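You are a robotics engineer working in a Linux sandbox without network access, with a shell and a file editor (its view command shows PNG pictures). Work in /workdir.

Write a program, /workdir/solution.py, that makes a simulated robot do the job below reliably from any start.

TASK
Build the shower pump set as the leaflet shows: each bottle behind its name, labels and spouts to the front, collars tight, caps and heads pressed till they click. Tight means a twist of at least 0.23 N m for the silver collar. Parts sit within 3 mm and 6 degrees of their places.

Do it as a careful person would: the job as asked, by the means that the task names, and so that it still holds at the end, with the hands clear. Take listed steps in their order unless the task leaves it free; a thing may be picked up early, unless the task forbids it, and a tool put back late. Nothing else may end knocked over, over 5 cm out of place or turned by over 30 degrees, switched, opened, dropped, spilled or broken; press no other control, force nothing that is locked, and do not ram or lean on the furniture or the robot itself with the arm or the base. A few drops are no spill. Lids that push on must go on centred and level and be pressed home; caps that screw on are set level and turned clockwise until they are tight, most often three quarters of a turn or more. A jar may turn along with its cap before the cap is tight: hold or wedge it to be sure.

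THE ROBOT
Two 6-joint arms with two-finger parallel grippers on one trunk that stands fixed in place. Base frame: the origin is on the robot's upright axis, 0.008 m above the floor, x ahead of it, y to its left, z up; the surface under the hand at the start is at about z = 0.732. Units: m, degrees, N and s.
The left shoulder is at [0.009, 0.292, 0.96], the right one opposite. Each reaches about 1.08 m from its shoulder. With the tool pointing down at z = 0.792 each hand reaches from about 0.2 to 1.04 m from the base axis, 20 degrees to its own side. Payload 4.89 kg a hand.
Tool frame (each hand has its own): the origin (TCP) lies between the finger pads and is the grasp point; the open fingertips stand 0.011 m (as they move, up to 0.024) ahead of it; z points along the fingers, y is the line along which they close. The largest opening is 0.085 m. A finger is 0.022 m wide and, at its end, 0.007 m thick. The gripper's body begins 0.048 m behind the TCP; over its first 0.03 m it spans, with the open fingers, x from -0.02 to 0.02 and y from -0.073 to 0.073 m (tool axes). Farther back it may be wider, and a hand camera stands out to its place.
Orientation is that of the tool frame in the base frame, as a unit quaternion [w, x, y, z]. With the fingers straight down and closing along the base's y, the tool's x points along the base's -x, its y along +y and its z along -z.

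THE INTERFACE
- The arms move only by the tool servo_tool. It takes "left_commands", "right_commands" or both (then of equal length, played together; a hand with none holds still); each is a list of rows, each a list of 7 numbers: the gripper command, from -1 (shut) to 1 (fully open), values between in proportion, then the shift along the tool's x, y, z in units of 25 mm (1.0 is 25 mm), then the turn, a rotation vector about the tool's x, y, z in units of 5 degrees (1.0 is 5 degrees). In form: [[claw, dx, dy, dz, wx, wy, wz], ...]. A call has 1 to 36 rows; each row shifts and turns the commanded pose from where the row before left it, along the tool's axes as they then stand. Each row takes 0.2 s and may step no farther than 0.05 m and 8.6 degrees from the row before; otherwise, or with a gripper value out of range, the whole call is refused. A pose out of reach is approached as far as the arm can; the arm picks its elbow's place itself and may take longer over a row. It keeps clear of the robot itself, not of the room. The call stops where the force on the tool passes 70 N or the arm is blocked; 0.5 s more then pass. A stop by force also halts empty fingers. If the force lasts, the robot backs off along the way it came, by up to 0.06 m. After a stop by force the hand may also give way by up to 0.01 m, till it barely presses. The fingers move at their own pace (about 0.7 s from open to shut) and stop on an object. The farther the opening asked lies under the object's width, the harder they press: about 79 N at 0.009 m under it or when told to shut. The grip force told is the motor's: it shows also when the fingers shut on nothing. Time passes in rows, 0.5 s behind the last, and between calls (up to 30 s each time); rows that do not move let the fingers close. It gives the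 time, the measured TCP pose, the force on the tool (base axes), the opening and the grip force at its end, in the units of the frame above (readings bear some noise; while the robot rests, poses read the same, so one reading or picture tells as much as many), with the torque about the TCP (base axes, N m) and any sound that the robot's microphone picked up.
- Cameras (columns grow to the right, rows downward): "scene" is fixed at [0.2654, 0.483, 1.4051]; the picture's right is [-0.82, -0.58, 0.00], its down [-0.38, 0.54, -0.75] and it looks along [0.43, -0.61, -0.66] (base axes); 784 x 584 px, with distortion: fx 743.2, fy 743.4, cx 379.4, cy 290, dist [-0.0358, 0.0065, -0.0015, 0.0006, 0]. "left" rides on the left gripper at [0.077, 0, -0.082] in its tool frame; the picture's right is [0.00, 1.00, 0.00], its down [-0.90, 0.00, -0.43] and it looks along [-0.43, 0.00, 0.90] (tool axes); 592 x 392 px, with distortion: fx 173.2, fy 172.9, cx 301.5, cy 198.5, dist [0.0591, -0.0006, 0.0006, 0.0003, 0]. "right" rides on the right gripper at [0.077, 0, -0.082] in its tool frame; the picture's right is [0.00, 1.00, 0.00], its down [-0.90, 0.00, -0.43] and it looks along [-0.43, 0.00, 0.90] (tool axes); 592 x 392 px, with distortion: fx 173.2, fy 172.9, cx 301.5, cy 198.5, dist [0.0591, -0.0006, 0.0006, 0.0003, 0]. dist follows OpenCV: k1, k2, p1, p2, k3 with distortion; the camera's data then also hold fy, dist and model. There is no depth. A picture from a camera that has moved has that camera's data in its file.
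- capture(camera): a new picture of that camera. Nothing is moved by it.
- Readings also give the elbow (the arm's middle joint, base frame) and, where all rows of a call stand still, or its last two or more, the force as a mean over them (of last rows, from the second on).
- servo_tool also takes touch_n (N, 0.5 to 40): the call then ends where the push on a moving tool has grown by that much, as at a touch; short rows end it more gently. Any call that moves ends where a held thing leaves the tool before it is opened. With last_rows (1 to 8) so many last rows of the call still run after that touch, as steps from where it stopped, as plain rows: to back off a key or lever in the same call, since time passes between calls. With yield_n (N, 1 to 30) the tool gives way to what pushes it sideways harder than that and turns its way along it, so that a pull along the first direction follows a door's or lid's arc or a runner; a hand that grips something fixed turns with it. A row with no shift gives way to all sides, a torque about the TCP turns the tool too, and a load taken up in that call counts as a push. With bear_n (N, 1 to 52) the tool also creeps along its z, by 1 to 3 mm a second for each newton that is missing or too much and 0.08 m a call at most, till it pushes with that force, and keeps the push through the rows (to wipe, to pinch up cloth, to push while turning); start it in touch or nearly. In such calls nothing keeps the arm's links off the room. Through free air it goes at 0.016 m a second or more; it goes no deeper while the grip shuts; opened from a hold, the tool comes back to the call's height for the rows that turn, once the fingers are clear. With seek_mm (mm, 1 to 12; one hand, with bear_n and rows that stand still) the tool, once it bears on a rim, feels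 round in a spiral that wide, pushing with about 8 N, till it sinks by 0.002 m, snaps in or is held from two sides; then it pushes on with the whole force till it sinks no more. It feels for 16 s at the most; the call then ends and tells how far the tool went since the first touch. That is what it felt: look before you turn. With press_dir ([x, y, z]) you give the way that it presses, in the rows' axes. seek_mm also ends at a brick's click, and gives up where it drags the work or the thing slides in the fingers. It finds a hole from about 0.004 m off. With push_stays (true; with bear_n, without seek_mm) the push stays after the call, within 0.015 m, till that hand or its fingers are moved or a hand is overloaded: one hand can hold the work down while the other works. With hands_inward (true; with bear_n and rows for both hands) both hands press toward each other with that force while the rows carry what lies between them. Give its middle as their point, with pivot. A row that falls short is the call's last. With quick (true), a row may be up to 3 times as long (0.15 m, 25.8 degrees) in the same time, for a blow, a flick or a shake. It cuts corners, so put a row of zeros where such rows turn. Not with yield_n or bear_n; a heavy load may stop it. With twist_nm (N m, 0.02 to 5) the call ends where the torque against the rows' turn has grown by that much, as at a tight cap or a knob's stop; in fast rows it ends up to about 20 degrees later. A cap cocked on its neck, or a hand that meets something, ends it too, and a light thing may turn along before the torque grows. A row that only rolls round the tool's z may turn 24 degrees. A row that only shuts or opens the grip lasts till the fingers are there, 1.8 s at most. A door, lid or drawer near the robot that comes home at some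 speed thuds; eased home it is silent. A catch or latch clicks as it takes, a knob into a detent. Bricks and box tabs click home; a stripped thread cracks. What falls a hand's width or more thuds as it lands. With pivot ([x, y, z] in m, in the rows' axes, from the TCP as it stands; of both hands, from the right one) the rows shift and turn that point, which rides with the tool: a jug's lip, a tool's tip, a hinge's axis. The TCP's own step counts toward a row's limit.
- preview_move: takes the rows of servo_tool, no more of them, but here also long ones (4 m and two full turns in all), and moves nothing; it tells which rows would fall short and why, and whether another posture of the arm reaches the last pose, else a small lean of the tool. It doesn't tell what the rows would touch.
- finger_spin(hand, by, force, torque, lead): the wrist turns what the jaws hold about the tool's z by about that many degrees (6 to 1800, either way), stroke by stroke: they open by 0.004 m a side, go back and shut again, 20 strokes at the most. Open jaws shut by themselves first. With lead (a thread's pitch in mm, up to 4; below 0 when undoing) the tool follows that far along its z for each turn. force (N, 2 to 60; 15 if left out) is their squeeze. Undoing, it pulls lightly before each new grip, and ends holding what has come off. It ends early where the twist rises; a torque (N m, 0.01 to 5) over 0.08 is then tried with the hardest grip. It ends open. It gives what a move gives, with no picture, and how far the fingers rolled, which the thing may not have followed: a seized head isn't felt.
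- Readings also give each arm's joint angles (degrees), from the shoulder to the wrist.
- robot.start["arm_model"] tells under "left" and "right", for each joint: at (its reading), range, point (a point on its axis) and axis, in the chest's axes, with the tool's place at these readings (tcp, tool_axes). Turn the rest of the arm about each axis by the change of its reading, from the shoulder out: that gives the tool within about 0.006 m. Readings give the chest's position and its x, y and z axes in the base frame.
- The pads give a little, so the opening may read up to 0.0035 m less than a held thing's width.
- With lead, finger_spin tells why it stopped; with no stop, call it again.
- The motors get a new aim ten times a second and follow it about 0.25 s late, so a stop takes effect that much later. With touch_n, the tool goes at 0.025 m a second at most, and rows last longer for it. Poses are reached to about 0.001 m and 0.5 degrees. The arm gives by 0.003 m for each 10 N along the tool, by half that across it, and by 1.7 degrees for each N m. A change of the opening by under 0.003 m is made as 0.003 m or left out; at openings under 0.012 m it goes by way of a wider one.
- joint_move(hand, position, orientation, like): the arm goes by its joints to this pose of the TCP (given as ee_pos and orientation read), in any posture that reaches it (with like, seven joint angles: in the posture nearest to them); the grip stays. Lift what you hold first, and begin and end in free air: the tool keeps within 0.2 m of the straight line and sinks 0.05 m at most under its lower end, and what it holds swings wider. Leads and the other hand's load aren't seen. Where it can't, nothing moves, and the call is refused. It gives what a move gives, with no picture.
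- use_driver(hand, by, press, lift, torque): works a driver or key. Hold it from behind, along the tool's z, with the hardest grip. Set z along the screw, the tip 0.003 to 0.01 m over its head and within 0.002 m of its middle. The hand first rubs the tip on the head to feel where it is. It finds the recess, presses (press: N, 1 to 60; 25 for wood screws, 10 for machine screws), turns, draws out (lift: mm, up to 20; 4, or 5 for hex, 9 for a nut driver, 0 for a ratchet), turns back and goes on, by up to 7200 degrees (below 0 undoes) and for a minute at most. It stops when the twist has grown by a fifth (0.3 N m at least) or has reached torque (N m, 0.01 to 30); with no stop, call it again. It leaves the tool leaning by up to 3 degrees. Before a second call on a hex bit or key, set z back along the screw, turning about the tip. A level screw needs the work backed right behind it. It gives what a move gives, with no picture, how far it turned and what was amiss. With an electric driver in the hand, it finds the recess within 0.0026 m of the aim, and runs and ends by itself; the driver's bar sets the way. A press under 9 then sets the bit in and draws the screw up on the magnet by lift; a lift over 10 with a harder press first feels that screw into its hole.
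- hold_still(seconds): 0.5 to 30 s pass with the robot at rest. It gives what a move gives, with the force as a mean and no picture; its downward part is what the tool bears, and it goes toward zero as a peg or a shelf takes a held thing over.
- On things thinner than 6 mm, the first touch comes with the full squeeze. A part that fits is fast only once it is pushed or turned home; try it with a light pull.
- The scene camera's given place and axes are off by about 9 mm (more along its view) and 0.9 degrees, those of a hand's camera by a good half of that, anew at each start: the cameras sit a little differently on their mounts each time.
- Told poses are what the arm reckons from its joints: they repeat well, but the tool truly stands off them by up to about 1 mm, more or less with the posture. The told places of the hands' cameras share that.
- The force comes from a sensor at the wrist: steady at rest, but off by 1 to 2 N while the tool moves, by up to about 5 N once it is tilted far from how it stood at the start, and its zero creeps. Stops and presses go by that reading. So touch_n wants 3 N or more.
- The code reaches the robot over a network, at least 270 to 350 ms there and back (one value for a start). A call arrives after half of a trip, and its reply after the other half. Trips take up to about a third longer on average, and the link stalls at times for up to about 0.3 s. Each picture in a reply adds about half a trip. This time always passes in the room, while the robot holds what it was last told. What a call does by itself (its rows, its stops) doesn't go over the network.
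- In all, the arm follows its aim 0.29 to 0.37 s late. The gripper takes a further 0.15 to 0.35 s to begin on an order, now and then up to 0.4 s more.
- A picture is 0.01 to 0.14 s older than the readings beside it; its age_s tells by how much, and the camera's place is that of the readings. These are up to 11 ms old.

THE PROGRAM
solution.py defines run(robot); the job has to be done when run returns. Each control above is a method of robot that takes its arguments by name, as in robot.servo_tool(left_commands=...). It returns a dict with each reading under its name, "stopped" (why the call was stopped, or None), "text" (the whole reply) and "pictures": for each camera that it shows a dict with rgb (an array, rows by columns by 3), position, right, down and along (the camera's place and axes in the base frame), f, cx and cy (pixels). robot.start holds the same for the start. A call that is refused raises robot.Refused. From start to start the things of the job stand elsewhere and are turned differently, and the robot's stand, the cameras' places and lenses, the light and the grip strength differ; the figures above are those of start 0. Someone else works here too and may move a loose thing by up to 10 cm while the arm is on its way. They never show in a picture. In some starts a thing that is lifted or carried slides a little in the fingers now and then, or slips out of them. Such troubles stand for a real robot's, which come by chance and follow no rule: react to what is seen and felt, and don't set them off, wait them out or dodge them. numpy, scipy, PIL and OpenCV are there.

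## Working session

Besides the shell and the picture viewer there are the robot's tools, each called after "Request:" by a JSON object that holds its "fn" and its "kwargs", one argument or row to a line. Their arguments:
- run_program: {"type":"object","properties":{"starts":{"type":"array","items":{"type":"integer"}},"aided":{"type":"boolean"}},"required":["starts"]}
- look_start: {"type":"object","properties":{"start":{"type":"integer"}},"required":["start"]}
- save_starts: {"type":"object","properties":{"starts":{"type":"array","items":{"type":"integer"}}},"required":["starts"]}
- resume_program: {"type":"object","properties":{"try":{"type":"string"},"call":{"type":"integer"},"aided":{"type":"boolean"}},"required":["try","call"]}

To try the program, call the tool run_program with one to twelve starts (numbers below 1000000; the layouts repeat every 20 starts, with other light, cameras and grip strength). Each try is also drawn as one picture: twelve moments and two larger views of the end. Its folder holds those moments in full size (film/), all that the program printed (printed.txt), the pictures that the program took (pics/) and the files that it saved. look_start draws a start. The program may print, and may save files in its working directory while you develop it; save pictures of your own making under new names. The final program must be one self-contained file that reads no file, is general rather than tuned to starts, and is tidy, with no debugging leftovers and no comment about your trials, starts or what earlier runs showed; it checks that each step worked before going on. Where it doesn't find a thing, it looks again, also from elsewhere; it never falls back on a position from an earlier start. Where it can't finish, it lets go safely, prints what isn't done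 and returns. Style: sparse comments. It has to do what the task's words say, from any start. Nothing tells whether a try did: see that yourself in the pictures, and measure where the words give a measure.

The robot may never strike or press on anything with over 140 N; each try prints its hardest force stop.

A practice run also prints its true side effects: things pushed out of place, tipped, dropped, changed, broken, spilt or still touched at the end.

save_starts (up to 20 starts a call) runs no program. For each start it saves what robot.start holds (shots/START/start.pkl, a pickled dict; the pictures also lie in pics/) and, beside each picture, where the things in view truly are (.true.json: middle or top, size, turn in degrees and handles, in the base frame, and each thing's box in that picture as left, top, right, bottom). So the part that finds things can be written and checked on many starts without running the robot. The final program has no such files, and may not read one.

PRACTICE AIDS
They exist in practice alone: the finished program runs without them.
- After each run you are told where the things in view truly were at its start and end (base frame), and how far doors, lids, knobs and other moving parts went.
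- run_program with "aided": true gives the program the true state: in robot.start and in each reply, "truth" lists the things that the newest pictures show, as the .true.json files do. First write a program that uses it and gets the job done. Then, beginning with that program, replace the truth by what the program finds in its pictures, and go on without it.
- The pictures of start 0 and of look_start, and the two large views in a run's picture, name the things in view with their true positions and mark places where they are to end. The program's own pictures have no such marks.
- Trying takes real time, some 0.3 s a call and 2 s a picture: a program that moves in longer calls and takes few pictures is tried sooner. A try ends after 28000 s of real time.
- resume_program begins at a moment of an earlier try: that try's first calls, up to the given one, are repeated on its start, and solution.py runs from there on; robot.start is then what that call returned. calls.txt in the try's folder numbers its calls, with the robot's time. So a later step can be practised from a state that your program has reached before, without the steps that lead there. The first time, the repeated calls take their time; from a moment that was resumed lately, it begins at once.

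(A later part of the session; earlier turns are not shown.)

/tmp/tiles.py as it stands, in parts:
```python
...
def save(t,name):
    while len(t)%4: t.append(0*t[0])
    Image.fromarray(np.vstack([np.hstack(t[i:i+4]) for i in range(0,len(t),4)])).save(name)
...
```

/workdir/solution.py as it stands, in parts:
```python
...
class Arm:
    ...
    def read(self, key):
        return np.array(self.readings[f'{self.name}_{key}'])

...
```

View /workdir/pics/caps_final.png

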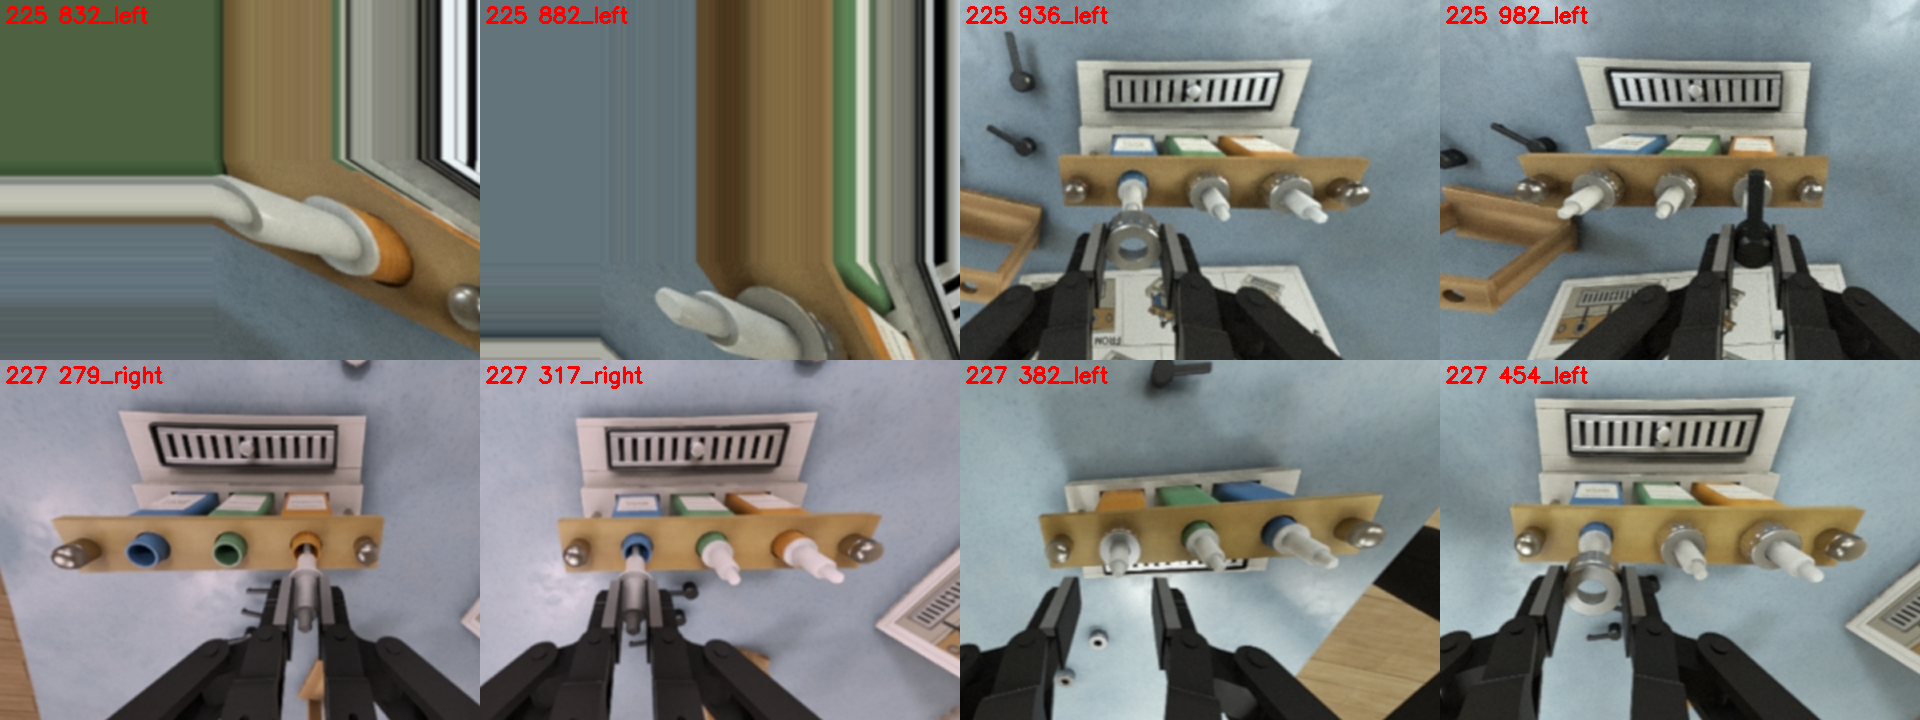

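View /workdir/runs/071_start213/film.png

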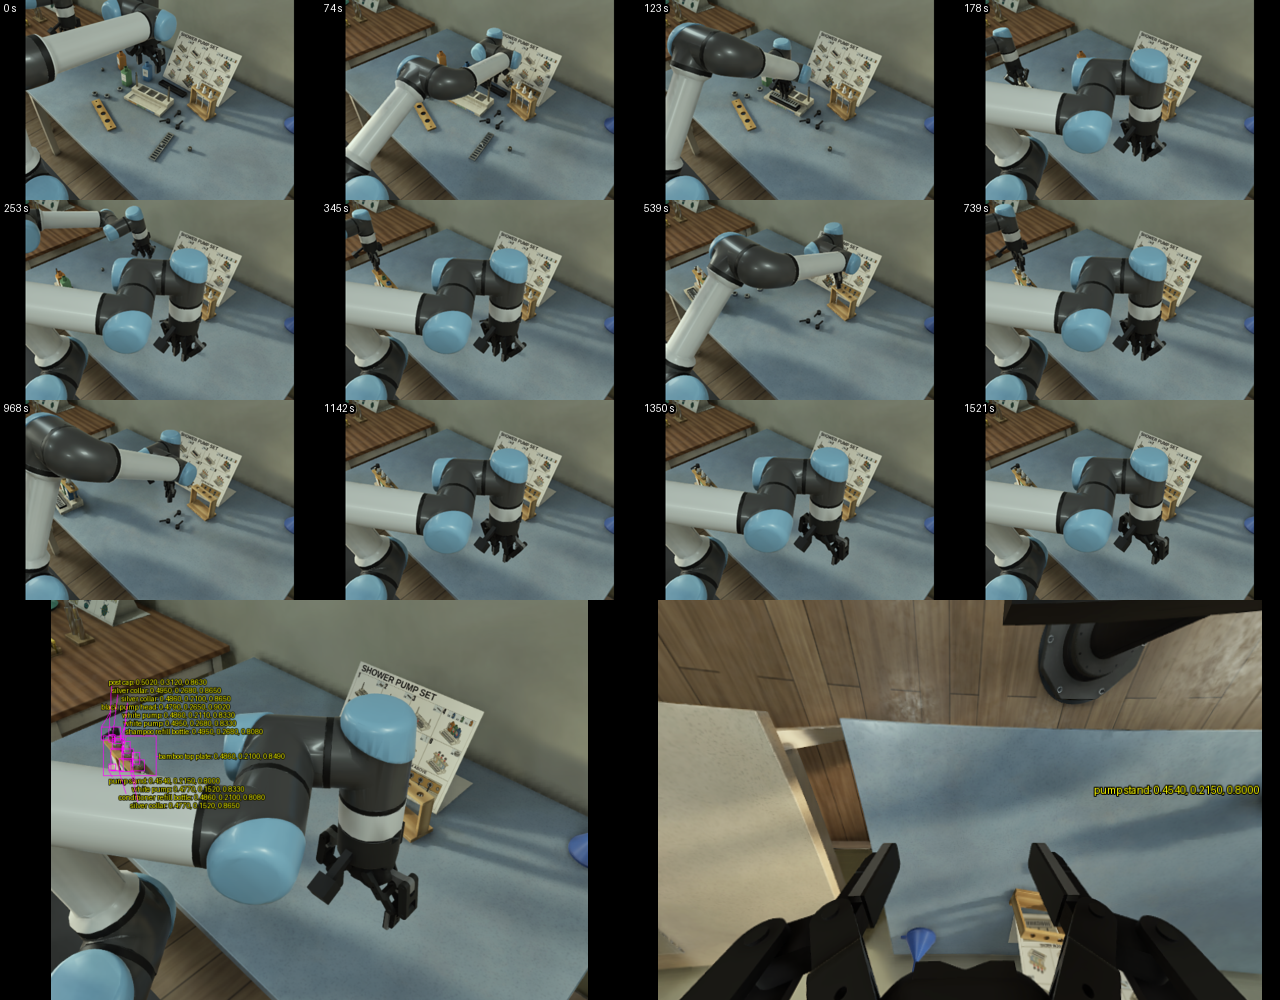

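```bash
cd /workdir; python - <<'EOF'
import glob,cv2,numpy as np
from PIL import Image
def sheet(d,ns,name):
    t=[]
    for n in ns:
        f=glob.glob(f'{d}/pics/{n}_*.png')[0]
        im=cv2.resize(np.array(Image.open(f).convert('RGB')),(480,318)); cv2.putText(im,f.split('/')[-1][:-4],(5,22),0,.7,(255,0,0),2); t.append(im)
    while len(t)%4: t.append(0*t[0])
    Image.fromarray(np.vstack([np.hstack(t[i:i+4]) for i in range(0,len(t),4)])).save(name)
sheet('runs/072_start225',['191','193','321','323','327','331','351','353','356','359','361','377','382','384','426','428','511','518','611','618'],'pics/cap225.png')
EOF
python - <<'EOF'
import ast,re
s=open('/workdir/solution.py').read(); t=ast.parse(s)
names=[n.name for n in ast.walk(t) if isinstance(n,(ast.FunctionDef,ast.ClassDef))]+[x.id for n in t.body if isinstance(n,ast.Assign) for tg in n.targets for x in ast.walk(tg) if isinstance(x,ast.Name)]
print('unused:',[n for n in set(names) if len(re.findall(r'\b'+n+r'\b',s))<2 and not n.startswith('__')], 'longest line',max(map(len,s.splitlines())))
EOF
md5sum solution.py
```

```text
unused: ['run'] longest line 120
7f9444c0655fa2b8fc930743367d8c98  solution.py
```

View /workdir/pics/cap225.png

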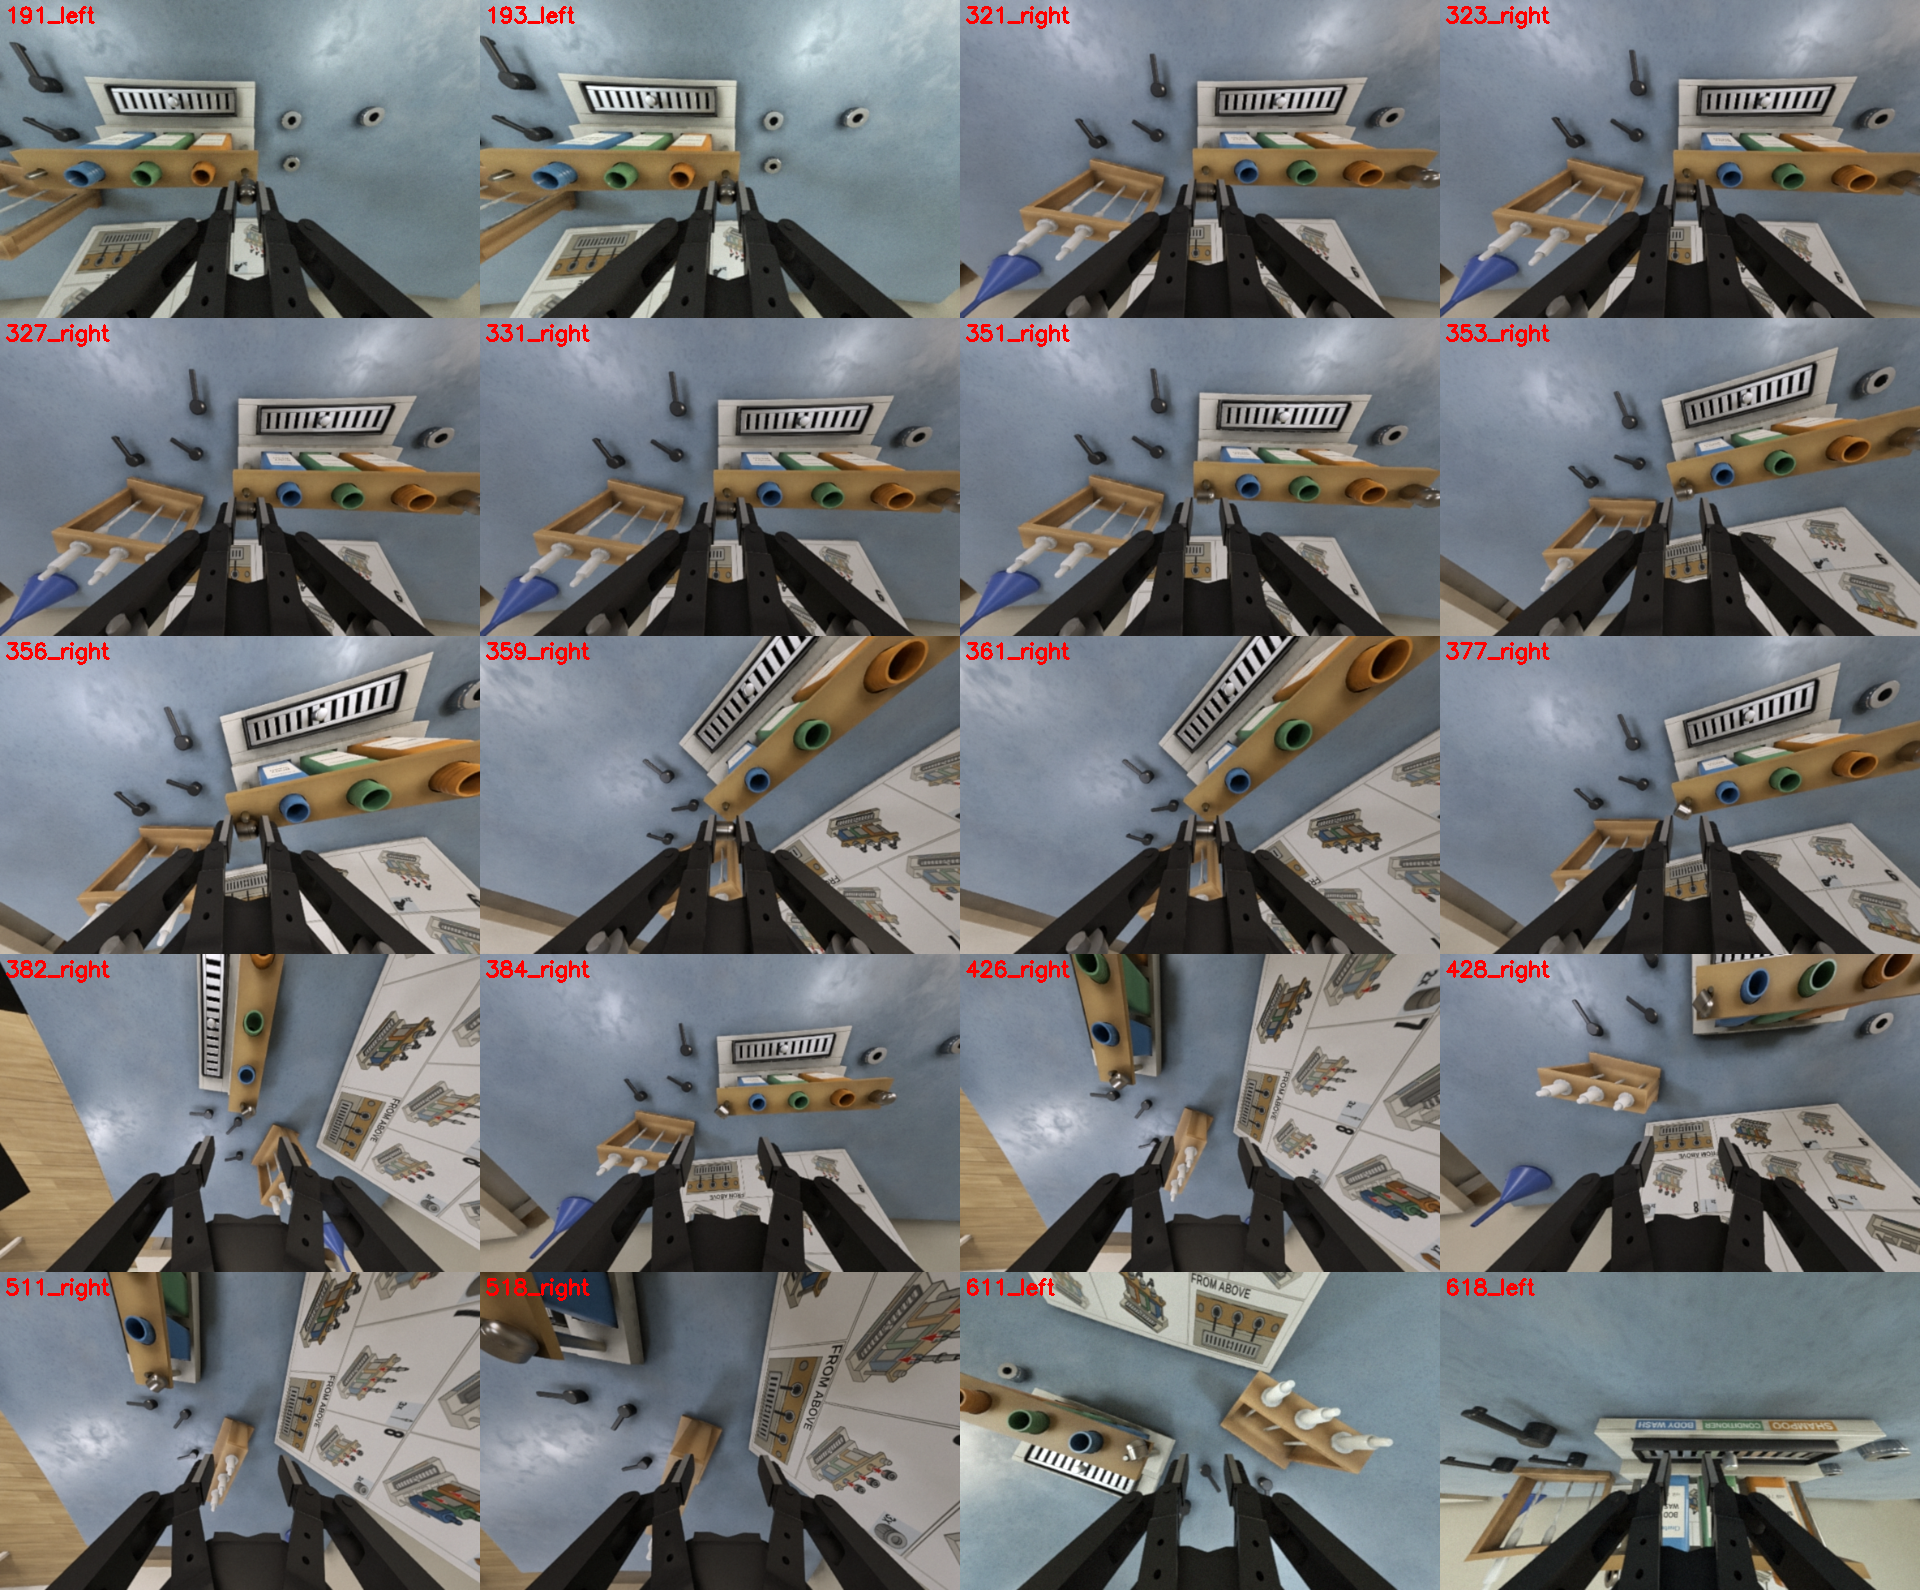

